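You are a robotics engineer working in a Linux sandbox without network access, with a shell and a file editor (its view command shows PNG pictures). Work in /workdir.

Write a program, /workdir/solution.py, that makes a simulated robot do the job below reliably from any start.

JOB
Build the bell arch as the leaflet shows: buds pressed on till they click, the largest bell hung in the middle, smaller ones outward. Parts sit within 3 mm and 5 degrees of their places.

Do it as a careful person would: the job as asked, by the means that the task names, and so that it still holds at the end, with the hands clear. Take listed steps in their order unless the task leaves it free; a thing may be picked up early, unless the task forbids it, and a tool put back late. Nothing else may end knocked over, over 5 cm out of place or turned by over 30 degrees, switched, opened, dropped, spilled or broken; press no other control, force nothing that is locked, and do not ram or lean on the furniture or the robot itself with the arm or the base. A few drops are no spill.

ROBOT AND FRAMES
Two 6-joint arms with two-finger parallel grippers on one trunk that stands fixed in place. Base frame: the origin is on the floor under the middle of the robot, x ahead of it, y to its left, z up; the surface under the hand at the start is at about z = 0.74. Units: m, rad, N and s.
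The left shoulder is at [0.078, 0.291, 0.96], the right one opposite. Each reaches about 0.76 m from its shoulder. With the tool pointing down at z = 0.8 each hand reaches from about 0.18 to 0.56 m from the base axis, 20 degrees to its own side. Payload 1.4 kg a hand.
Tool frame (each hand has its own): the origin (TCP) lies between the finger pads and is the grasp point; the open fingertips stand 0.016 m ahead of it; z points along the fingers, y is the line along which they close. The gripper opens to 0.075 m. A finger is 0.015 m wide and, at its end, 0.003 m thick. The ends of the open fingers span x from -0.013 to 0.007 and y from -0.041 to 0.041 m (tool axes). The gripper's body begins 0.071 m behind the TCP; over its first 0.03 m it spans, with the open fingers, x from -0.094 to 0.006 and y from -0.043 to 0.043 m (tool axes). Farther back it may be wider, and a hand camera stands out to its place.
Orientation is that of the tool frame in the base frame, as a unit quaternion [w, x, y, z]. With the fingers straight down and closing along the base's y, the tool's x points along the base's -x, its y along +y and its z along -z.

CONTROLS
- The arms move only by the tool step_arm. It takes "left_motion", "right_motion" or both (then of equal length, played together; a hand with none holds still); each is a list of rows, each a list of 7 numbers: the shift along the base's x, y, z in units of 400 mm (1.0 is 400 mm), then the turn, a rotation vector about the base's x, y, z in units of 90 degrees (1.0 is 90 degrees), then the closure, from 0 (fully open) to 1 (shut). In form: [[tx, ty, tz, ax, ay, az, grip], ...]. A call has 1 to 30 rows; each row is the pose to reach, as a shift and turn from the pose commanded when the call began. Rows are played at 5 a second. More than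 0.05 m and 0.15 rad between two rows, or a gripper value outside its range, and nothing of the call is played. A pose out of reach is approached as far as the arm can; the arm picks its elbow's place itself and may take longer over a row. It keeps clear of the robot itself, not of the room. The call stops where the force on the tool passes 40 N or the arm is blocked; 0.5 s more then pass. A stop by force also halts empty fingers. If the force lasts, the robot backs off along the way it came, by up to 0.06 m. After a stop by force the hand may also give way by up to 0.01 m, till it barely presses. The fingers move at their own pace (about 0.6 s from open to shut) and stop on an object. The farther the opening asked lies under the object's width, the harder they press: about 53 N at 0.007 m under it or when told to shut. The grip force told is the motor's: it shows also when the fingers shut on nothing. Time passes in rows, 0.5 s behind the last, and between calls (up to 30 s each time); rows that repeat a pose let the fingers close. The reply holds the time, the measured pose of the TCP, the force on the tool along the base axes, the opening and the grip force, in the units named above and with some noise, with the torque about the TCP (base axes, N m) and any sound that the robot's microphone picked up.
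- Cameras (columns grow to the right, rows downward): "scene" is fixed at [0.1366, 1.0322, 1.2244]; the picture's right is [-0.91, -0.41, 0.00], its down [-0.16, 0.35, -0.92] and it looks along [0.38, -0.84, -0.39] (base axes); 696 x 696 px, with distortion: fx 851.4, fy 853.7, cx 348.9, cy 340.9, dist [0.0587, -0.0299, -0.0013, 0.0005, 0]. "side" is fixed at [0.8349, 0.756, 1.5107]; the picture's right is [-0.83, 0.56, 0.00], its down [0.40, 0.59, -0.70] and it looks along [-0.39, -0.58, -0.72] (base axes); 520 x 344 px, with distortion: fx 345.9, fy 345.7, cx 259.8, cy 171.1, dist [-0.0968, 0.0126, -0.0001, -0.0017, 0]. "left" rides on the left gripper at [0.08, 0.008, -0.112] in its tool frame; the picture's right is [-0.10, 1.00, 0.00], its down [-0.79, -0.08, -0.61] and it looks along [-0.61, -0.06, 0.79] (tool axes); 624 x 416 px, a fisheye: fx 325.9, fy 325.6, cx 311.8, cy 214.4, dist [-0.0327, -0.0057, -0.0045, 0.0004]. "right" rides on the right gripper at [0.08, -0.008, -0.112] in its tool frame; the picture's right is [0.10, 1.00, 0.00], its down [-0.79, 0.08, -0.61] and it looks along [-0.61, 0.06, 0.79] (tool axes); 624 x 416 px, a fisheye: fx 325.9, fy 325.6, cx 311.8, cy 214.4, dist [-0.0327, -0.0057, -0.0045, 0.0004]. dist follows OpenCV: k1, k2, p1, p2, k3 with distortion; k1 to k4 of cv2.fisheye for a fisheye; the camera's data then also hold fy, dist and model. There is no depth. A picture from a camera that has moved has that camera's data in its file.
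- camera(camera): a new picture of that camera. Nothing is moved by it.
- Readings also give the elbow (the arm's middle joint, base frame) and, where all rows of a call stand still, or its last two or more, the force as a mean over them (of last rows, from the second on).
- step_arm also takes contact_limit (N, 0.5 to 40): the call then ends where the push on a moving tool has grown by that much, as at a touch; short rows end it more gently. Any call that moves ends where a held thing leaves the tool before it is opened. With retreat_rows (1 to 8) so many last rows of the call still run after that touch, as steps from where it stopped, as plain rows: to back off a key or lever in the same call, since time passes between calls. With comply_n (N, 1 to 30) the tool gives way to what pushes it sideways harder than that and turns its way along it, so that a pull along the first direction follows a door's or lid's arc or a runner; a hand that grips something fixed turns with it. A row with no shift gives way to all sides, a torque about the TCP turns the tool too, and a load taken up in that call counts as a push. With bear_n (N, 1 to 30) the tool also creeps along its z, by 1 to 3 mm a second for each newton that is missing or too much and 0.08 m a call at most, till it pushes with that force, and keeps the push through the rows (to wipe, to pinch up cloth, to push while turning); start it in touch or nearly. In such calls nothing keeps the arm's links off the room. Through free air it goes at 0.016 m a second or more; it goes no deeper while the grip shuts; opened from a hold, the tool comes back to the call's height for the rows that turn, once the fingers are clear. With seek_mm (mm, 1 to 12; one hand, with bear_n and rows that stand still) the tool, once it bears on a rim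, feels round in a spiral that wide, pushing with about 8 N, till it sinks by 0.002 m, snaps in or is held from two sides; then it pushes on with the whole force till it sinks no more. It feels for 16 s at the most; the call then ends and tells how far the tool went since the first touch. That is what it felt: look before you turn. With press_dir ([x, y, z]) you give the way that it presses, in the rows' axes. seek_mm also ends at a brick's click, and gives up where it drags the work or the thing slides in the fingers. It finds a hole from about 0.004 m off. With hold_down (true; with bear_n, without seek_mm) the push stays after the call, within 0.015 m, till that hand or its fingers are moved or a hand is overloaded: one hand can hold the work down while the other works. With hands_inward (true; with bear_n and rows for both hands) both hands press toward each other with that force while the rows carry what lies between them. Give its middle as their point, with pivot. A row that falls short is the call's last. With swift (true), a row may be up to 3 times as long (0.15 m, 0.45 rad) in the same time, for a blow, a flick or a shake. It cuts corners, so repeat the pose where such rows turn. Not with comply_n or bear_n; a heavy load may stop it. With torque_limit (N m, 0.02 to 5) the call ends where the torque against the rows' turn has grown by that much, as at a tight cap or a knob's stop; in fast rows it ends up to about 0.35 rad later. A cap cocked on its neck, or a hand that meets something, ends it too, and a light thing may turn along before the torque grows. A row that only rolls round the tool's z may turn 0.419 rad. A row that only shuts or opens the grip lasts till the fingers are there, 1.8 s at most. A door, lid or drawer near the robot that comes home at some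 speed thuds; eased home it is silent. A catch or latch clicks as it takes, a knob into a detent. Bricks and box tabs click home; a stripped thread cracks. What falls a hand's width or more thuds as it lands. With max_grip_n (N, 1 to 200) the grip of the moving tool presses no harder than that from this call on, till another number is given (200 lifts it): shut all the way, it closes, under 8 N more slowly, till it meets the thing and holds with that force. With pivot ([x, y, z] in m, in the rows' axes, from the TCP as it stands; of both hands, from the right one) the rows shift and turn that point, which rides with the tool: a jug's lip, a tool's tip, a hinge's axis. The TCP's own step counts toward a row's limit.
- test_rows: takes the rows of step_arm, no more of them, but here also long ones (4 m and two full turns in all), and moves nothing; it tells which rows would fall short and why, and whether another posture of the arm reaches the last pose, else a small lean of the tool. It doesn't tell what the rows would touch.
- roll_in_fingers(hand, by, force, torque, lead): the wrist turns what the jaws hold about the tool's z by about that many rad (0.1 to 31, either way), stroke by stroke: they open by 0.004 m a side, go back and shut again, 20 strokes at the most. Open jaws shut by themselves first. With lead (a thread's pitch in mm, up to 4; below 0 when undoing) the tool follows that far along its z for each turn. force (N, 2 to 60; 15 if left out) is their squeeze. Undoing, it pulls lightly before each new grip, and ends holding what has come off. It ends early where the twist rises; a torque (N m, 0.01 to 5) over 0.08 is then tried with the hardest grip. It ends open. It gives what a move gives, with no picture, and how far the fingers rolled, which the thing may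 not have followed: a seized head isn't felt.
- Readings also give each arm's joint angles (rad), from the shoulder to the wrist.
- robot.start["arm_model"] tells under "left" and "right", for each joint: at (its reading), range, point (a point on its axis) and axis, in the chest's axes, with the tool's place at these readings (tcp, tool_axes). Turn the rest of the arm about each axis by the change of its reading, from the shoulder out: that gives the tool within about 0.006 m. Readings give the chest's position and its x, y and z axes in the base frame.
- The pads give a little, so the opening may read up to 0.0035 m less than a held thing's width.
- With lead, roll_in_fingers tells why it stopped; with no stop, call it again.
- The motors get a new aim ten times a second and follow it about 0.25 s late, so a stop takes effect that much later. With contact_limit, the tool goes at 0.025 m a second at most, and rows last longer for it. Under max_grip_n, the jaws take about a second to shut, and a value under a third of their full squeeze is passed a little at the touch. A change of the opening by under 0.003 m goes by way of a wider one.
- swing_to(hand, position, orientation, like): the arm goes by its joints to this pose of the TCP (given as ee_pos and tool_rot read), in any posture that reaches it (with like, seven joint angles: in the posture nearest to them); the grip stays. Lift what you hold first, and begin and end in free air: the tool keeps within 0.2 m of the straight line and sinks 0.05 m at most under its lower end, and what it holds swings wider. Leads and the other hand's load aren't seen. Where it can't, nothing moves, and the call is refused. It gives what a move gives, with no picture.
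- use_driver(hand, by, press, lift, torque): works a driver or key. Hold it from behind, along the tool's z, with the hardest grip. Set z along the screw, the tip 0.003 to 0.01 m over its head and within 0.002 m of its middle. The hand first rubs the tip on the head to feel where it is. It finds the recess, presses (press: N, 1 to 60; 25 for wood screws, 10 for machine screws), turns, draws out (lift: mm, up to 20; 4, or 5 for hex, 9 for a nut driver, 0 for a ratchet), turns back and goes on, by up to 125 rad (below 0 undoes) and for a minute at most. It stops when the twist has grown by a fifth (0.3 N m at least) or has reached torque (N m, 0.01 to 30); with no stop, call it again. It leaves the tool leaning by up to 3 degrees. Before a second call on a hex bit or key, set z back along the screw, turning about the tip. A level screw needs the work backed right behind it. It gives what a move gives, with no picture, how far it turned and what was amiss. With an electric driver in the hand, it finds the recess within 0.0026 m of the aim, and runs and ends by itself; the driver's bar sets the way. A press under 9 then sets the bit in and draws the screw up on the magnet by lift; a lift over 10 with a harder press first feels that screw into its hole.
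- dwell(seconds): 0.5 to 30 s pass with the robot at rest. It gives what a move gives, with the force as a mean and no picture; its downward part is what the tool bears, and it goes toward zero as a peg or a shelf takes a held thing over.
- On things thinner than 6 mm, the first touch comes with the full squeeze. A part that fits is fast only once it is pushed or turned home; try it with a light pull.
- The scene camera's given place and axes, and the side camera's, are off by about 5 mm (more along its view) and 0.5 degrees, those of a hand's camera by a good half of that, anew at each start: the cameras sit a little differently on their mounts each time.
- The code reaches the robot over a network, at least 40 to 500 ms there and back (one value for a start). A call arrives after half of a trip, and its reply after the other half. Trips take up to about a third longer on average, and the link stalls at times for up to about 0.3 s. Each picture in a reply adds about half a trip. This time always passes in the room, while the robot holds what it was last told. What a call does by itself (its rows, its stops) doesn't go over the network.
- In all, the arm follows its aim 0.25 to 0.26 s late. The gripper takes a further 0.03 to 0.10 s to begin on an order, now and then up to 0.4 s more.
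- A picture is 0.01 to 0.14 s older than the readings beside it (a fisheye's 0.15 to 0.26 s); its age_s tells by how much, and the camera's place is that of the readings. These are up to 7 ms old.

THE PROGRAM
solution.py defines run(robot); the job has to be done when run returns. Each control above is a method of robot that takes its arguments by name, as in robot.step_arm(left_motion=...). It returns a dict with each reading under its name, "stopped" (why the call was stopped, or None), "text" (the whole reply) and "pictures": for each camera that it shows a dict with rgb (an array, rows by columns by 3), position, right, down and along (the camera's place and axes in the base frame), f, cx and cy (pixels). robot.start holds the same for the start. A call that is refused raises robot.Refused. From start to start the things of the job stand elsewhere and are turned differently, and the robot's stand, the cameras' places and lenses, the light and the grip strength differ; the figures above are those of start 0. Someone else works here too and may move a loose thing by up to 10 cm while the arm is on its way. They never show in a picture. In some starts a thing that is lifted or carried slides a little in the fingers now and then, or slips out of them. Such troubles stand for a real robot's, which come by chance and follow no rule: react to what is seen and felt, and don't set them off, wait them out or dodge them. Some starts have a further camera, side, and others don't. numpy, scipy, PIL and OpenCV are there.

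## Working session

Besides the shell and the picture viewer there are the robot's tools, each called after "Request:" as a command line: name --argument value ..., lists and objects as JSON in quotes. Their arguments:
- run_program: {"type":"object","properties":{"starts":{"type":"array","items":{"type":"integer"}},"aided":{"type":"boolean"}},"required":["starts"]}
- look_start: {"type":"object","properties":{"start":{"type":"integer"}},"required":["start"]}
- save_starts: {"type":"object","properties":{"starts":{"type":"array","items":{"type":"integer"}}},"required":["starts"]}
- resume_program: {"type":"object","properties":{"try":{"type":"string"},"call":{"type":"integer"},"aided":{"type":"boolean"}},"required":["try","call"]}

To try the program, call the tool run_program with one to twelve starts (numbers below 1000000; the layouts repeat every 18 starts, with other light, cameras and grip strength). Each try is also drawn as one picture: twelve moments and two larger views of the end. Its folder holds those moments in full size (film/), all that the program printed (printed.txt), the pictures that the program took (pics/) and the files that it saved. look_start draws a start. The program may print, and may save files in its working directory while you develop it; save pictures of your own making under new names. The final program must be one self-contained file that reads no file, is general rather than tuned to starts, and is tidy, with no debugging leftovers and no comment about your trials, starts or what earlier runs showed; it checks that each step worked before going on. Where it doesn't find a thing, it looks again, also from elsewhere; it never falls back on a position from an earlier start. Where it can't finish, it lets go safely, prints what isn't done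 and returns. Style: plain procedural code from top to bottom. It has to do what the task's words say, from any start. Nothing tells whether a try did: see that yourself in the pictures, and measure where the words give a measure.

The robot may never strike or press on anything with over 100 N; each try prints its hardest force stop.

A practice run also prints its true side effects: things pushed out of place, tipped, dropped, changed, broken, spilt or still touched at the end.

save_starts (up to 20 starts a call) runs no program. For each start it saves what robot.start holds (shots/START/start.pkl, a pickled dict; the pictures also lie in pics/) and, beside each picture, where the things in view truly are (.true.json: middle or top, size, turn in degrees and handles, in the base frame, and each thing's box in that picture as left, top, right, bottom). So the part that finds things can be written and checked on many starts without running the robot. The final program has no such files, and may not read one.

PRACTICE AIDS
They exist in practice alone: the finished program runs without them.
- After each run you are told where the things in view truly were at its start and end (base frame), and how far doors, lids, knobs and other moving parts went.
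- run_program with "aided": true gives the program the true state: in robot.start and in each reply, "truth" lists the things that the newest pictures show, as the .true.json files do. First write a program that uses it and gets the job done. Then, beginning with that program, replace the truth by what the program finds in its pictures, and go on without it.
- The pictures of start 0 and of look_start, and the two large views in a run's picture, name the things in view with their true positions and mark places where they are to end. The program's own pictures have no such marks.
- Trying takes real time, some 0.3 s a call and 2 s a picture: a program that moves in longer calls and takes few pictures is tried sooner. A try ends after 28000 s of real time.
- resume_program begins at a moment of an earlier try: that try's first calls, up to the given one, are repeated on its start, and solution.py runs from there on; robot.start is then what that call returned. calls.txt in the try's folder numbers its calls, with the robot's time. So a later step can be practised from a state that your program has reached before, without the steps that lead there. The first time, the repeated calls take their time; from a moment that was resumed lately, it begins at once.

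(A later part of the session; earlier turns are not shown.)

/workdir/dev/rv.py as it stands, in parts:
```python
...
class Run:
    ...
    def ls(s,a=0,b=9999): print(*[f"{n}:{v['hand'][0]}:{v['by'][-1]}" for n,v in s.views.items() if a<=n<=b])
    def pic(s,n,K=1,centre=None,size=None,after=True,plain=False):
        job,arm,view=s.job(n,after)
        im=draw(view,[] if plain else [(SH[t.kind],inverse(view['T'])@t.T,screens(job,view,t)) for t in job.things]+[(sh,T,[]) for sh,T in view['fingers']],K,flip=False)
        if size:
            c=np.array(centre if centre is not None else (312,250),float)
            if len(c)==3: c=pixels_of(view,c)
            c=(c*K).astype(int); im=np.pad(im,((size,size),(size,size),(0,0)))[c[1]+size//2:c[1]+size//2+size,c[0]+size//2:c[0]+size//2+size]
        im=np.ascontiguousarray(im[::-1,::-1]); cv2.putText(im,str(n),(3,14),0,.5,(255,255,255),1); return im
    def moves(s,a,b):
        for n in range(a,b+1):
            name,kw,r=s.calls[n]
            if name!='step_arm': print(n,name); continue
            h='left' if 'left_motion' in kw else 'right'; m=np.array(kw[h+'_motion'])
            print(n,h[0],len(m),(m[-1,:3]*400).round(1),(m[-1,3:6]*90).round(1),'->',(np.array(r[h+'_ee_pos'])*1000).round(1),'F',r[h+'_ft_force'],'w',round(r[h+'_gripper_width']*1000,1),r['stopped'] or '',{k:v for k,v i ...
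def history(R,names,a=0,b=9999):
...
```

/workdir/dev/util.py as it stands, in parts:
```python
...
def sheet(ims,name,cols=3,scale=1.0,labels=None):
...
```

Request:
run_program --starts '[7,14,12,2,3,0,6,13]' --aided true

```text
start 7: the program ran to its end; ended at 646 s after 373 calls; force stops 0; side effects: none; picture: runs/010_start7/film.png
truly, at the start (base frame, m): rosewood plinth middle [0.614, 0.083, 0.772], turned 8.0 degrees; turned post middle [0.475, 0.512, 0.847], turned 15.0 degrees; turned post middle [0.587, -0.062, 0.83], turned -52.0 degrees; lintel middle [0.328, 0.206, 0.799], turned -90.0 degrees; tiny brass bell middle [0.314, -0.044, 0.78], turned -90.0 degrees; small brass bell middle [0.529, 0.546, 0.783], turned -1.0 degrees; medium brass bell middle [0.512, -0.277, 0.75], turned 176.0 degrees; large brass bell middle [0.48, 0.383, 0.789], turned 30.0 degrees; medium brass bell middle [0.392, 0.474, 0.786], turned 38.0 degrees; small brass bell middle [0.367, -0.074, 0.783], turned -4.0 degrees; tiny brass bell middle [0.406, -0.154, 0.78], turned -134.0 degrees; brass bud middle [0.49, 0.296, 0.778], turned 128.0 degrees; brass bud middle [0.445, -0.069, 0.778], turned 55.0 degrees; blue felt board middle [0.412, 0.207, 0.755], turned -90.0 degrees
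truly, at the end (base frame, m): rosewood plinth middle [0.539, 0.245, 0.775], turned -48.0 degrees; turned post middle [0.475, 0.512, 0.847], turned 15.0 degrees; turned post middle [0.336, -0.124, 0.847], turned -43.0 degrees; lintel middle [0.322, 0.207, 0.799], turned -92.0 degrees; tiny brass bell middle [0.314, -0.044, 0.78], turned -90.0 degrees; small brass bell middle [0.53, 0.546, 0.783], turned -1.0 degrees; medium brass bell middle [0.512, -0.277, 0.75], turned 176.0 degrees; large brass bell middle [0.288, 0.474, 0.789], turned 150.0 degrees; medium brass bell middle [0.392, 0.474, 0.786], turned 38.0 degrees; small brass bell middle [0.367, -0.074, 0.783], turned -4.0 degrees; tiny brass bell middle [0.406, -0.154, 0.78], turned -134.0 degrees; brass bud middle [0.535, -0.123, 0.778], turned 118.0 degrees; brass bud middle [0.445, -0.069, 0.778], turned 55.0 degrees; blue felt board middle [0.412, 0.207, 0.755], turned -90.0 degrees
end 373 645.6 849 left ['post', 'lintel', 'bud', 'large', 'medium', 'small', 'tiny']

start 14: the program ran to its end; ended at 258 s after 130 calls; force stops 0; side effects: none; picture: runs/010_start14/film.png
truly, at the start (base frame, m): rosewood plinth middle [0.589, 0.158, 0.775], turned 88.0 degrees; turned post middle [0.443, 0.311, 0.847], turned 93.0 degrees; turned post middle [0.472, -0.059, 0.847], turned 109.0 degrees; lintel middle [0.344, 0.145, 0.79], turned 91.0 degrees; tiny brass bell middle [0.366, -0.075, 0.78], turned -91.0 degrees; small brass bell middle [0.387, 0.511, 0.783], turned 26.0 degrees; medium brass bell middle [0.619, -0.232, 0.786], turned -42.0 degrees; large brass bell middle [0.461, 0.587, 0.789], turned -38.0 degrees; medium brass bell middle [0.384, 0.39, 0.786],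 turned -91.0 degrees; small brass bell middle [0.481, 0.046, 0.783], turned -94.0 degrees; tiny brass bell middle [0.522, -0.21, 0.78], turned -179.0 degrees; brass bud middle [0.607, 0.501, 0.778], turned -46.0 degrees; brass bud middle [0.466, -0.25, 0.778], turned 83.0 degrees; blue felt board middle [0.468, 0.174, 0.755], turned -91.0 degrees
truly, at the end (base frame, m): rosewood plinth middle [0.563, 0.158, 0.775], turned 90.0 degrees; turned post middle [0.505, 0.501, 0.847], turned 113.0 degrees; turned post middle [0.472, -0.059, 0.847], turned 109.0 degrees; lintel middle [0.344, 0.145, 0.79], turned 91.0 degrees; tiny brass bell middle [0.366, -0.075, 0.78], turned -91.0 degrees; small brass bell middle [0.387, 0.511, 0.783], turned 26.0 degrees; medium brass bell middle [0.619, -0.232, 0.786], turned -42.0 degrees; large brass bell middle [0.461, 0.587, 0.789], turned -38.0 degrees; medium brass bell middle [0.383, 0.39, 0.786], turned -91.0 degrees; small brass bell middle [0.425, -0.151, 0.783], turned -151.0 degrees; tiny brass bell middle [0.522, -0.21, 0.78], turned -179.0 degrees; brass bud middle [0.607, 0.501, 0.778], turned -46.0 degrees; brass bud middle [0.466, -0.25, 0.778], turned 83.0 degrees
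end 130 258.2 352 left ['post', 'lintel', 'bud', 'large', 'medium', 'small', 'tiny']

start 12: the program ran to its end; ended at 860 s after 479 calls; force stops 0; side effects: none; picture: runs/010_start12/film.png
truly, at the start (base frame, m): rosewood plinth middle [0.533, 0.196, 0.775], turned -89.0 degrees; turned post middle [0.452, 0.169, 0.847], turned 98.0 degrees; turned post middle [0.66, -0.124, 0.83], turned -17.0 degrees; lintel middle [0.379, 0.193, 0.799], turned -89.0 degrees; tiny brass bell middle [0.321, 0.036, 0.78], turned -55.0 degrees; small brass bell middle [0.61, 0.439, 0.783], turned 106.0 degrees; medium brass bell middle [0.692, -0.017, 0.75], turned -84.0 degrees; large brass bell middle [0.422, 0.45, 0.789], turned -1.0 degrees; medium brass bell middle [0.373, 0.602, 0.786], turned 132.0 degrees; small brass bell middle [0.361, -0.065, 0.783], turned 16.0 degrees; tiny brass bell middle [0.489, -0.224, 0.78], turned 174.0 degrees; brass bud middle [0.471, 0.511, 0.778], turned 130.0 degrees; brass bud middle [0.528, -0.164, 0.778], turned -56.0 degrees; blue felt board middle [0.463, 0.194, 0.755], turned -89.0 degrees
truly, at the end (base frame, m): rosewood plinth middle [0.533, 0.196, 0.775], turned -89.0 degrees; turned post middle [0.547, 0.361, 0.863], turned 131.0 degrees; turned post middle [0.553, 0.031, 0.863], turned 12.0 degrees; lintel middle [0.529, 0.196, 0.95], turned -89.0 degrees; tiny brass bell middle [0.509, 0.325, 0.909], turned 91.0 degrees; small brass bell middle [0.513, 0.11, 0.907], turned 91.0 degrees; medium brass bell middle [0.513, 0.153, 0.904], turned 91.0 degrees; large brass bell middle [0.512, 0.196, 0.901], turned -89.0 degrees; medium brass bell middle [0.511, 0.239, 0.904], turned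 91.0 degrees; small brass bell middle [0.51, 0.281, 0.907], turned 93.0 degrees; tiny brass bell middle [0.514, 0.067, 0.909], turned 90.0 degrees; brass bud middle [0.546, 0.361, 0.961], turned 163.0 degrees; brass bud middle [0.551, 0.031, 0.961], turned -77.0 degrees
end 479 860.1 1219 left []

start 2: the program ran to its end; ended at 1417 s after 731 calls; force stops 0; side effects: none; picture: runs/010_start2/film.png
truly, at the start (base frame, m): rosewood plinth middle [0.459, 0.2, 0.775], turned 101.0 degrees; turned post middle [0.526, 0.557, 0.847], turned 60.0 degrees; turned post middle [0.432, -0.178, 0.847], turned 116.0 degrees; lintel middle [0.29, 0.209, 0.799], turned -90.0 degrees; tiny brass bell middle [0.289, -0.066, 0.78], turned -146.0 degrees; small brass bell middle [0.286, 0.511, 0.783], turned 148.0 degrees; medium brass bell middle [0.492, -0.192, 0.786], turned 3.0 degrees; large brass bell middle [0.457, 0.701, 0.752], turned -4.0 degrees; medium brass bell middle [0.347, 0.562, 0.786], turned -80.0 degrees; small brass bell middle [0.274, -0.012, 0.783], turned 115.0 degrees; tiny brass bell middle [0.355, -0.21, 0.78], turned -50.0 degrees; brass bud middle [0.426, 0.548, 0.778], turned 46.0 degrees; brass bud middle [0.568, -0.093, 0.75], turned 76.0 degrees; blue felt board middle [0.374, 0.21, 0.755], turned -90.0 degrees
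truly, at the end (base frame, m): rosewood plinth middle [0.459, 0.2, 0.775], turned 101.0 degrees; turned post middle [0.414, 0.359, 0.863], turned 43.0 degrees; turned post middle [0.478, 0.036, 0.863], turned 141.0 degrees; lintel middle [0.469, 0.202, 0.949], turned 101.0 degrees; tiny brass bell middle [0.461, 0.332, 0.908], turned -79.0 degrees; small brass bell middle [0.47, 0.29, 0.906], turned 101.0 degrees; medium brass bell middle [0.494, 0.163, 0.903], turned -79.0 degrees; large brass bell middle [0.486, 0.205, 0.9], turned -79.0 degrees; medium brass bell middle [0.478, 0.247, 0.903], turned -79.0 degrees; small brass bell middle [0.503, 0.121, 0.906], turned -79.0 degrees; tiny brass bell middle [0.511, 0.079, 0.908], turned -79.0 degrees; brass bud middle [0.483, 0.037, 0.961], turned -61.0 degrees; brass bud middle [0.419, 0.36, 0.961], turned 45.0 degrees; blue felt board middle [0.374, 0.21, 0.755], turned -90.0 degrees
end 731 1417.2 2084 left []

start 3: the program ran to its end; ended at 984 s after 558 calls; force stops 0; side effects: none; picture: runs/010_start3/film.png
truly, at the start (base frame, m): rosewood plinth middle [0.383, 0.059, 0.775], turned -91.0 degrees; turned post middle [0.532, 0.236, 0.755], turned 27.0 degrees; turned post middle [0.298, -0.05, 0.847], turned 146.0 degrees; lintel middle [0.229, 0.062, 0.799], turned -91.0 degrees; tiny brass bell middle [0.185, -0.188, 0.78], turned -114.0 degrees; small brass bell middle [0.463, 0.469, 0.783], turned -12.0 degrees; medium brass bell middle [0.339, -0.332, 0.786], turned 92.0 degrees; large brass bell middle [0.37, 0.515, 0.777], turned -119.0 degrees; medium brass bell middle [0.205, 0.353, 0.786], turned -48.0 degrees; small brass bell middle [0.324, -0.184, 0.783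], turned 37.0 degrees; tiny brass bell middle [0.273, -0.42, 0.747], turned -51.0 degrees; brass bud middle [0.271, 0.391, 0.778], turned 93.0 degrees; brass bud middle [0.481, -0.263, 0.76], turned -128.0 degrees; blue felt board middle [0.313, 0.06, 0.755], turned -91.0 degrees; bell arch leaflet middle [0.67, 0.253, 0.873], turned -74.0 degrees
truly, at the end (base frame, m): rosewood plinth middle [0.384, 0.059, 0.775], turned -91.0 degrees; turned post middle [0.404, 0.224, 0.863], turned -15.0 degrees; turned post middle [0.398, -0.107, 0.863], turned 126.0 degrees; lintel middle [0.381, 0.059, 0.95], turned -91.0 degrees; tiny brass bell middle [0.365, 0.188, 0.91], turned -91.0 degrees; small brass bell middle [0.362, -0.027, 0.907], turned -91.0 degrees; medium brass bell middle [0.362, 0.016, 0.905], turned 89.0 degrees; large brass bell middle [0.363, 0.059, 0.902], turned 89.0 degrees; medium brass bell middle [0.364, 0.102, 0.905], turned -91.0 degrees; small brass bell middle [0.365, 0.145, 0.907], turned 89.0 degrees; tiny brass bell middle [0.361, -0.069, 0.91], turned 89.0 degrees; brass bud middle [0.404, 0.224, 0.961], turned -50.0 degrees; brass bud middle [0.398, -0.107, 0.961], turned -41.0 degrees
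end 558 983.5 1414 left []

start 0: the program ran to its end; ended at 1030 s after 618 calls; force stops 1, the hardest at 40 N; side effects: none; picture: runs/010_start0/film.png
truly, at the start (base frame, m): rosewood plinth middle [0.481, 0.198, 0.775], turned -90.0 degrees; turned post middle [0.562, 0.586, 0.847], turned -155.0 degrees; turned post middle [0.398, -0.205, 0.847], turned -97.0 degrees; lintel middle [0.326, 0.198, 0.799], turned -90.0 degrees; tiny brass bell middle [0.311, -0.052, 0.78], turned -90.0 degrees; small brass bell middle [0.633, 0.5, 0.748], turned -94.0 degrees; medium brass bell middle [0.627, -0.156, 0.75], turned 82.0 degrees; large brass bell middle [0.446, 0.565, 0.789], turned -78.0 degrees; medium brass bell middle [0.419, 0.445, 0.786], turned -21.0 degrees; small brass bell middle [0.363, -0.058, 0.783], turned 144.0 degrees; tiny brass bell middle [0.343, -0.231, 0.78], turned 163.0 degrees; brass bud middle [0.555, 0.435, 0.778], turned 67.0 degrees; brass bud middle [0.282, -0.159, 0.778], turned -107.0 degrees; blue felt board middle [0.411, 0.198, 0.755], turned -90.0 degrees
truly, at the end (base frame, m): rosewood plinth middle [0.481, 0.198, 0.775], turned -90.0 degrees; turned post middle [0.498, 0.363, 0.863], turned 156.0 degrees; turned post middle [0.498, 0.033, 0.863], turned 57.0 degrees; lintel middle [0.476, 0.198, 0.95], turned -90.0 degrees; tiny brass bell middle [0.458, 0.069, 0.909], turned 90.0 degrees; small brass bell middle [0.458, 0.284, 0.907], turned -90.0 degrees; medium brass bell middle [0.458, 0.155, 0.904], turned 90.0 degrees; large brass bell middle [0.458, 0.198, 0.901], turned -90.0 degrees; medium brass bell middle [0.458, 0.241, 0.904], turned -90.0 degrees; small brass bell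 middle [0.458, 0.112, 0.907], turned 90.0 degrees; tiny brass bell middle [0.458, 0.327, 0.909], turned -90.0 degrees; brass bud middle [0.496, 0.363, 0.961], turned 156.0 degrees; brass bud middle [0.496, 0.033, 0.961], turned -109.0 degrees; blue felt board middle [0.411, 0.198, 0.755], turned -90.0 degrees
end 618 1029.8 1486 left []

start 6: the program ran to its end; ended at 643 s after 438 calls; force stops 0; side effects: none; picture: runs/010_start6/film.png
truly, at the start (base frame, m): rosewood plinth middle [0.479, 0.091, 0.775], turned -91.0 degrees; turned post middle [0.368, 0.451, 0.847], turned 4.0 degrees; turned post middle [0.605, -0.265, 0.83], turned 6.0 degrees; lintel middle [0.324, 0.093, 0.799], turned -91.0 degrees; tiny brass bell middle [0.279, -0.181, 0.78], turned -167.0 degrees; small brass bell middle [0.267, 0.418, 0.783], turned 11.0 degrees; medium brass bell middle [0.399, -0.162, 0.786], turned 55.0 degrees; large brass bell middle [0.494, 0.583, 0.752], turned 175.0 degrees; medium brass bell middle [0.384, 0.38, 0.786], turned 99.0 degrees; small brass bell middle [0.392, 0.026, 0.783], turned -30.0 degrees; tiny brass bell middle [0.438, -0.25, 0.78], turned -122.0 degrees; brass bud middle [0.383, 0.557, 0.75], turned -5.0 degrees; brass bud middle [0.408, -0.33, 0.778], turned -107.0 degrees; blue felt board middle [0.409, 0.092, 0.755], turned -91.0 degrees
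truly, at the end (base frame, m): rosewood plinth middle [0.479, 0.091, 0.775], turned -91.0 degrees; turned post middle [0.498, 0.255, 0.863], turned -27.0 degrees; turned post middle [0.495, -0.074, 0.863], turned 36.0 degrees; lintel middle [0.476, 0.091, 0.95], turned -91.0 degrees; tiny brass bell middle [0.459, 0.219, 0.91], turned -91.0 degrees; small brass bell middle [0.457, 0.005, 0.907], turned -91.0 degrees; medium brass bell middle [0.458, 0.048, 0.905], turned 89.0 degrees; large brass bell middle [0.458, 0.091, 0.902], turned 89.0 degrees; medium brass bell middle [0.459, 0.134, 0.905], turned 89.0 degrees; small brass bell middle [0.459, 0.177, 0.907], turned 90.0 degrees; tiny brass bell middle [0.456, -0.038, 0.91], turned -91.0 degrees; brass bud middle [0.498, 0.255, 0.961], turned 167.0 degrees; brass bud middle [0.494, -0.074, 0.961], turned -37.0 degrees
end 438 643.2 924 left []

start 13: the program ran to its end; ended at 747 s after 359 calls; force stops 0; side effects: none; picture: runs/010_start13/film.png
truly, at the start (base frame, m): rosewood plinth middle [0.494, 0.048, 0.775], turned -90.0 degrees; turned post middle [0.662, 0.219, 0.807], turned -54.0 degrees; turned post middle [0.619, -0.054, 0.83], turned -23.0 degrees; lintel middle [0.34, 0.048, 0.799], turned -90.0 degrees; tiny brass bell middle [0.34, -0.283, 0.78], turned 165.0 degrees; small brass bell middle [0.574, 0.463, 0.783], turned 51.0 degrees; medium brass bell middle [0.474, -0.322, 0.786], turned 178.0 degrees; large brass bell middle [0.636, 0.315, 0.759], turned 78.0 degrees; medium brass bell middle [0.327, 0.428, 0.786], turned -128.0 degrees; small brass bell middle [0.293, -0.344, 0.783], turned 2.0 degrees; tiny brass bell middle [0.4, -0.326, 0.78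], turned 64.0 degrees; brass bud middle [0.438, 0.268, 0.778], turned -98.0 degrees; brass bud middle [0.57, -0.372, 0.778], turned 2.0 degrees; blue felt board middle [0.424, 0.048, 0.755], turned -90.0 degrees
truly, at the end (base frame, m): rosewood plinth middle [0.494, 0.048, 0.775], turned -90.0 degrees; turned post middle [0.512, 0.213, 0.862], turned -65.0 degrees; turned post middle [0.512, -0.117, 0.862], turned -73.0 degrees; lintel middle [0.492, 0.048, 0.95], turned -90.0 degrees; tiny brass bell middle [0.34, -0.283, 0.78], turned 165.0 degrees; small brass bell middle [0.574, 0.463, 0.783], turned 51.0 degrees; medium brass bell middle [0.474, -0.322, 0.786], turned 178.0 degrees; large brass bell middle [0.594, 0.055, 0.761], turned 93.0 degrees; medium brass bell middle [0.327, 0.428, 0.786], turned -128.0 degrees; small brass bell middle [0.293, -0.344, 0.783], turned 2.0 degrees; tiny brass bell middle [0.4, -0.326, 0.78], turned 64.0 degrees; brass bud middle [0.512, 0.213, 0.961], turned -140.0 degrees; brass bud middle [0.512, -0.117, 0.961], turned 82.0 degrees
end 359 747.0 1343 left ['large', 'medium', 'small', 'tiny']
```

```bash
cd /workdir/runs; for s in 7 14; do echo "== $s"; cut -c1-130 010_start$s/dbg.txt | tail -n +2 | head -42; done; for s in 12 2 3 0 6; do echo "== $s"; sed -n '/upright/,$p' 010_start$s/dbg.txt | grep -v check| cut -c1-120; done
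```

```text
== 7
#28 t46 r120 post rest right pin 40 p0.0 m0.6 from [588. -62. 821.]
  take [ 0.1  1.  -0.9] 8.8 0.64
#49 t98 r176 bud rest left base 30 p-7.2 m0.4 from [491. 297. 772.]
  take [ 0.9  1.1 -0.6] 20.3 0.78
#68 t130 r219 large rest left ring 30 p0.0 m0.4 from [481. 384. 773.]
  take [ 1.1  2.5 -0.1] 21.5 0.77
  failed 0.0 []
  LOSE #85-89 large [480. 381. 811.] [478. 382. 775.]
#89 t164 r255 large rest left ring 30 p0.0 m0.4 from [478. 382. 775.]
  take [-0.4  0.1  0.5] 21.5 0.76
#109 t196 tow 1 [ 0.7 55.   0. ] from [613.  82. 755.] 98 4.4
  hitch [ 1.6  0.4 -7.9] [-2.2  0.8  5.8]
  drawn [ 2.4 25.   0. ] -7.187571857903641 [ 3.1 -7.6  1.6]
  LOSE #117-121 plinth [614.  83. 778.] [574. 125. 778.]
#121 t220 tow 1 [ 8.9 54.3  0. ] from [573. 125. 758.] 101 4.6
  hitch [  1.4   0.2 -11.3] [-2.6  1.   9.5]
  drawn [ 5.4 17.7  0. ] -12.112610669485434 [-7.3 -5.  13.7]
#131 t239 tow 1 [ 8.4 54.4  0. ] from [577. 125. 761.] 98 5.0
  hitch [ 2.4  0.3 -5.4] [-0.1  1.1  8.5]
  drawn [ 5.2 31.6  0. ] -5.463654126911188 [ 2.  -5.6  2.1]
  LOSE #140-145 plinth [579. 125. 778.] [581. 136. 778.]
#145 t269 tow 1 [ 9.1 54.2  0. ] from [579. 136. 759.] 88 5.2
  hitch [ 2.  -0.5 -7.4] [-0.6  1.1 11.3]
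  drawn [ 5.1 21.5  0. ] -5.770365227465879 [-4.6 -6.4 11.7]
  LOSE #154-158 plinth [580. 134. 778.] [584. 140. 777.]
#158 t298 tow 1 [ 8.2 54.4  0. ] from [582. 140. 757.] 81 5.0
  hitch [ 2.4  0.4 -6.8] [-0.9  1.3  9.7]
  drawn [ 7.6 26.   0. ] -5.175672654573971 [-5.6 -4.5 10. ]
  LOSE #166-179 plinth [580. 139. 778.] [544. 248. 778.]
#179 t337 tow 1 [ -1.7 -14.3   0. ] from [544. 249. 758.] 40 0.5
  hitch [ -3.    1.2 -10.5] [-1.2  1.   7.3]
  drawn [ 3.1 -5.8  0. ] -8.951629015694461 [-2.2  1.  14. ]
#189 t359 tow 1 [ -2.  -14.6   0. ] from [543. 248. 758.] 39 1.1
  hitch [-0.7  0.1 -5.5] [-1.2  0.3  5.2]
  drawn [ 1.4 -4.5  0. ] -4.187724498016188 [ 1.   3.2 11.2]
#198 t374 tow 1 [  2.2 -12.8   0. ] from [541. 248. 758.] 40 0.9
  hitch [-0.5  1.3 -4.5] [-1.   0.3  6.8]
  drawn [ 2.  -4.8  0. ] -4.352642280248009 [ 0.   2.8 13.3]
#206 t387 tow 1 [  4.5 -11.3   0. ] from [540. 247. 758.] 41 1.2
  hitch [-0.2  0.6 -5.1] [-2.5  0.4  6.5]
  drawn [ 0.7 -4.2  0. ] -4.940728117094451 [-7.8  1.4  7.6]
#215 t400 tow 1 [  5.7 -10.4   0. ] from [540. 247. 758.] 41 1.1
== 14
#28 t46 r112 post rest left pin 20 p0.0 m0.5 from [444. 311. 839.]
  take [-0.9 -1.1  0.5] 8.6 0.59
#48 t95 r161 small rest left ring 30 p0.0 m0.5 from [482.  45. 770.]
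  take [ 0.5 -0.9 -1.5] 21.2 0.67
#69 t132 tow -1 [-54.5   7.1   0. ] from [591. 157. 757.] 178 1.0
  hitch [ 0.  -0.3 -8.4] [-1.7  0.9  5.5]
  drawn [-28.1   7.1   0. ] -15.016458654154906 [ 5.  -0.2  1. ]
#79 t154 tow -1 [-54.6   6.5   0. ] from [585. 160. 758.] 179 1.0
  hitch [-2.5 -0.  -9.7] [-8.   0.1  3.4]
  drawn [-29.9   5.6   0. ] -14.85869223769576 [ 6.8 -1.3  1. ]
#89 t172 tow 1 [-54.6   6.8   0. ] from [581. 160. 758.] -180 1.0
  hitch [-2.7  1.1 -9.3] [-8.3  6.7  2.5]
  drawn [-45.7   4.5   0. ] -6.137357331642224 [ 5.  -2.3  0.1]
#99 t190 tow 1 [-54.4   7.9   0. ] from [577. 158. 759.] 180 1.9
  hitch [ -5.1   3.2 -11.7] [-5.2  4.4  1.8]
  drawn [-49.2   8.1   0. ] -0.8019271439294595 [ 2.4 -1.5 -0.9]
#110 t210 tow 1 [-54.3   8.5   0. ] from [575. 157. 759.] 179 1.7
  hitch [ 0.6 -0.4 -5.9] [-9.4  6.9  0.9]
  drawn [-31.5   3.6   0. ] -14.792882691124 [ 6.5 -3.4  1. ]
#120 t227 tow -1 [-54.3   8.6   0. ] from [570. 157. 759.] 178 1.5
  hitch [-0.7  0.1 -9. ] [-0.1  1.5  6.3]
  drawn [-23.6   7.7   0. ] -14.857779069807343 [ 6.5 -0.2  1.2]
#129 t244 tow 1 [-54.3   8.8   0. ] from [564. 159. 759.] 180 1.4
#129 t244 tow 1 [-54.3   8.8   0. ] from [564. 159. 759.] 180 1.4
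#129 t244 tow 1 [-54.3   8.8   0. ] from [564. 159. 759.] 180 1.4
#129 t244 tow 1 [-54.3   8.8   0. ] from [564. 159. 759.] 180 1.4
#129 t244 tow 1 [-54.3   8.8   0. ] from [564. 159. 759.] 180 1.4
#129 t244 tow 1 [-54.3   8.8   0. ] from [564. 159. 759.] 180 1.4
#129 t244 tow 1 [-54.3   8.8   0. ] from [564. 159. 759.] 180 1.4
#129 t244 tow 1 [-54.3   8.8   0. ] from [564. 159. 759.] 180 1.4
#129 t244 tow 1 [-54.3   8.8   0. ] from [564. 159. 759.] 180 1.4
#129 t244 tow 1 [-54.3   8.8   0. ] from [564. 159. 759.] 180 1.4
#129 t244 tow 1 [-54.3   8.8   0. ] from [564. 159. 759.] 180 1.4
#129 t244 tow 1 [-54.3   8.8   0. ] from [564. 159. 759.] 180 1.4
#129 t244 tow 1 [-54.3   8.8   0. ] from [564. 159. 759.] 180 1.4
#129 t244 tow 1 [-54.3   8.8   0. ] from [564. 159. 759.] 180 1.4
#129 t244 tow 1 [-54.3   8.8   0. ] from [564. 159. 759.] 180 1.4
#129 t244 tow 1 [-54.3   8.8   0. ] from [564. 159. 759.] 180 1.4
#129 t244 tow 1 [-54.3   8.8   0. ] from [564. 159. 759.] 180 1.4
#129 t244 tow 1 [-54.3   8.8   0. ] from [564. 159. 759.] 180 1.4
#129 t244 tow 1 [-54.3   8.8   0. ] from [564. 159. 759.] 180 1.4
#129 t244 tow 1 [-54.3   8.8   0. ] from [564. 159. 759.] 180 1.4
== 12
#458 upright
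  lean 0.64 [-2.1  0.   0.1] 0.15726720557915042
  lean 0.53 [-2.2  0.1  1.2] 0.24587187556112006
  lean 0.63 [-1.   0.   0.2] 0.15562067450747516
  lean 0.53 [-1.   0.1  1.5] 0.25003127552762744
  lean 0.64 [-0.6 -0.1 -0. ] 0.15554214626484003
end 479 860.1 1219 left []
== 2
#692 upright
  lean 0.58 [-4.  -0.1 -0.1] 0.23560163263747283
  lean 0.26 [-1.9  1.3 -1.2] 0.2586943870543185
  lean 0.57 [-3.6 -0.1  0.3] 0.22940054228346937
  lean 0.49 [-3.6 -0.1  0.3] 0.22111824383097778
  lean 0.57 [-2.6 -0.   0.2] 0.2222868165248001
  lean 0.44 [-3.8 -1.5 -0. ] 0.2607012358877704
  lean 0.57 [-3.4 -0.   0.5] 0.2213833162380746
end 731 1417.2 2084 left []
== 3
#543 upright
  lean 0.49 [-3.5  0.3 -1. ] 0.2675671416760421
  lean 0.52 [-3.4  0.  -0. ] 0.18929516103063462
  lean 0.45 [-0.5  0.3 -1. ] 0.26931432494623936
end 558 983.5 1414 left []
== 0
#596 upright
  lean 0.59 [-2.4 -0.1 -0.7] 0.1592290884133685
  lean 0.52 [-2.5 -0.   0.3] 0.2352432171369313
  lean 0.54 [-1.6 -0.1 -0.1] 0.2517840240957041
  lean 0.54 [-3.2  1.2  1.4] 0.2605376917569704
  lean 0.57 [-0.1 -0.1 -0.7] 0.16021490434928537
end 618 1029.8 1486 left []
== 6
#421 upright
  lean 0.59 [-1.3  0.1  0.7] 0.1443162031646341
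  lean 0.56 [-2.3  0.8  1. ] 0.2572587175603901
  lean 0.55 [-0.3  0.2  0.9] 0.24135726496306234
end 438 643.2 924 left []
```

```bash
cd /workdir
cd dev; python - <<'E'
from rv import *
R=Run('010_start14'); history(R,['plinth']); R.moves(70,77); R.moves(103,108)
R=Run('010_start7'); history(R,['plinth'],100,260); R.moves(111,116); R.moves(124,129)
R.ls(109,182)
ims=[R.pic(n,1) for n in R.views if 109<=n<=182][:12]; sheet(ims,'a',3,1)
E
```

```text
2 d plinth [589, 158, 775] 88.0 0 | 79 d plinth [583, 158, 775] 90.0 0 | 89 d plinth [578, 158, 775] 91.0 0 | 99 d plinth [575, 157, 775] 90.0 0 | 110 d plinth [573, 157, 775] 90.0 0 | 120 d plinth [568, 157, 775] 89.0 0 | 129 d plinth [563, 158, 775] 90.0 0 | 
70 l 30 [163.1 461.8 -14.1] [ 5.4  6.  62. ] -> [576.6 326.8 854.5] F [1.4, 1.0, 2.0] w 0.0   
71 l 1 [0. 0. 0.] [0. 0. 0.] -> [576.7 327.2 854. ] F [0.5, 0.1, 3.9] w 0.0   
72 camera
73 l 7 [ -2.1  -9.3 -37.5] [ 0.2  0.3 -0.9] -> [575.6 322.5 817.6] F [-0.1, 1.1, 2.4] w 0.0   
74 l 3 [0.5 1.3 2.3] [ 0.7 -0.9 -1.5] -> [575.4 322.6 813.7] F [1.9, 0.8, 2.2] w 0.0   
75 l 5 [ -2.4  -1.2 -18.3] [-0.6  1.1  1.5] -> [573.9 322.2 806.1] F [-1.7, 0.9, 5.5] w 0.0   
76 l 13 [-44.1  12.7  22. ] [-0.6 -3.  -1.1] -> [546.4 328.5 812.7] F [5.0, -0.2, 1.0] w 0.0   
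77 l 8 [27.1  1.4 74.2] [ 0.5 -6.4 -0.1] -> [549.4 330.5 861.6] F [-0.6, -0.3, -3.0] w 0.0   
103 l 3 [ -8.7   7.3 -11.4] [ 1.7  1.  -1.5] -> [550.6  -9.3 812.6] F [2.6, 0.2, 0.4] w 0.0   
104 l 3 [-0.4 -5.3  1.1] [-1.5  0.2 -0.8] -> [550.3 -10.5 811.5] F [-1.2, 0.7, 1.8] w 0.0   
105 l 3 [ 0.7 -1.9  9.1] [-0.7  0.6  1.4] -> [551.  -11.  812.9] F [-5.2, 4.4, -0.9] w 0.0   
106 l 5 [  9.4  -0.9 -12.4] [ 0.3 -1.9  1. ] -> [557.2 -14.5 811.9] F [-5.2, 4.4, 1.8] w 0.0   
107 l 14 [-60.7  10.7   6.6] [-0.   0.3 -0.1] -> [502.6  -4.4 800. ] F [2.4, -1.5, -0.9] w 0.0   
108 l 8 [11.9  4.6 60.7] [-0.6 -1.9 -0.2] -> [503.8  -1.2 844. ] F [-0.8, -0.8, -2.6] w 0.0   
100 d plinth [614, 83, 772] 8.0 4 | 117 d plinth [575, 126, 775] 11.0 5 | 131 d plinth [578, 126, 775] 8.0 5 | 140 d plinth [581, 133, 775] -2.0 5 | 154 d plinth [584, 139, 775] -9.0 5 | 166 d plinth [551, 144, 785] -10.0 8 | 168 d plinth [536, 136, 871] -9.0 36 | 170 d plinth [543, 247, 775] -50.0 0 | 198 d plinth [541, 247, 775] -49.0 0 | 206 d plinth [540, 246, 775] -49.0 0 | 215 d plinth [539, 246, 775] -48.0 0 | 252 d plinth [538, 245, 775] -48.0 0 | 
111 camera
112 l 6 [-10.9  10.2 -47.7] [-0.6  2.4  0.5] -> [449.4  78.4 822.3] F [-0.3, -0.1, 2.2] w 0.0   
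113 l 8 [ -2.7  -2.  -27.3] [ 1.3 -0.7 -0.4] -> [446.7  76.7 802.9] F [-2.2, 0.8, 5.8] w 0.0   
114 l 13 [10.8 54.4 15.3] [-2.1 -2.3 -0.9] -> [451.2 104.1 801.1] F [3.1, -7.6, 1.6] w 0.0   
115 l 8 [  9.6 -21.6  67.2] [-5.8 -1.1 -2.9] -> [444.9 117.8 827.2] F [0.8, -1.9, -10.4] w 0.0   
116 l 7 [-9.   2.2 14.5] [ -3.6 -19.9  19.9] -> [454.7 111.1 879.1] F [2.1, -1.9, 0.5] w 75.0   
124 l 6 [ -3.6   6.  -52.6] [-0.7  3.5  0.7] -> [411.5 113.1 831. ] F [-0.6, 0.3, 2.2] w 0.0   
125 l 3 [ 1.   0.3 -2.2] [ 0.4 -0.2 -2.1] -> [412.9 112.8 828.3] F [0.1, -0.4, 1.9] w 0.0   
126 l 3 [-4.4  0.9  5. ] [-0.2  0.9  1.6] -> [411.2 112.9 827.6] F [1.0, -1.2, 0.6] w 0.0   
127 l 10 [  1.9  -2.9 -35.7] [ 1.1 -1.4 -0. ] -> [409.4 111.  805.9] F [-2.6, 1.0, 9.5] w 0.0   
128 l 13 [  9.2  57.3 -11.7] [-0.6  0.9 -1.5] -> [416.3 130.4 805.4] F [-7.3, -5.0, 13.7] w 0.0   
129 l 9 [ 16.3 -29.2  95.7] [-8.7 -3.6 -2.9] -> [428.3 142.9 858.2] F [-0.3, 0.5, -2.7] w 0.0   
109:l:set_down 111:l:tow 117:l:look_at 119:l:look_at 121:l:look_at 123:l:tow 131:l:look_at 133:l:tow 140:l:look_at 142:l:look_at 145:r:look_at 148:l:tow 154:l:look_at 156:l:look_at 158:l:look_at 160:l:tow 166:l:look_at 168:l:look_at 170:l:look_at 172:l:look_at 174:l:look_at 177:r:look_at 179:r:look_at 182:l:tow
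```

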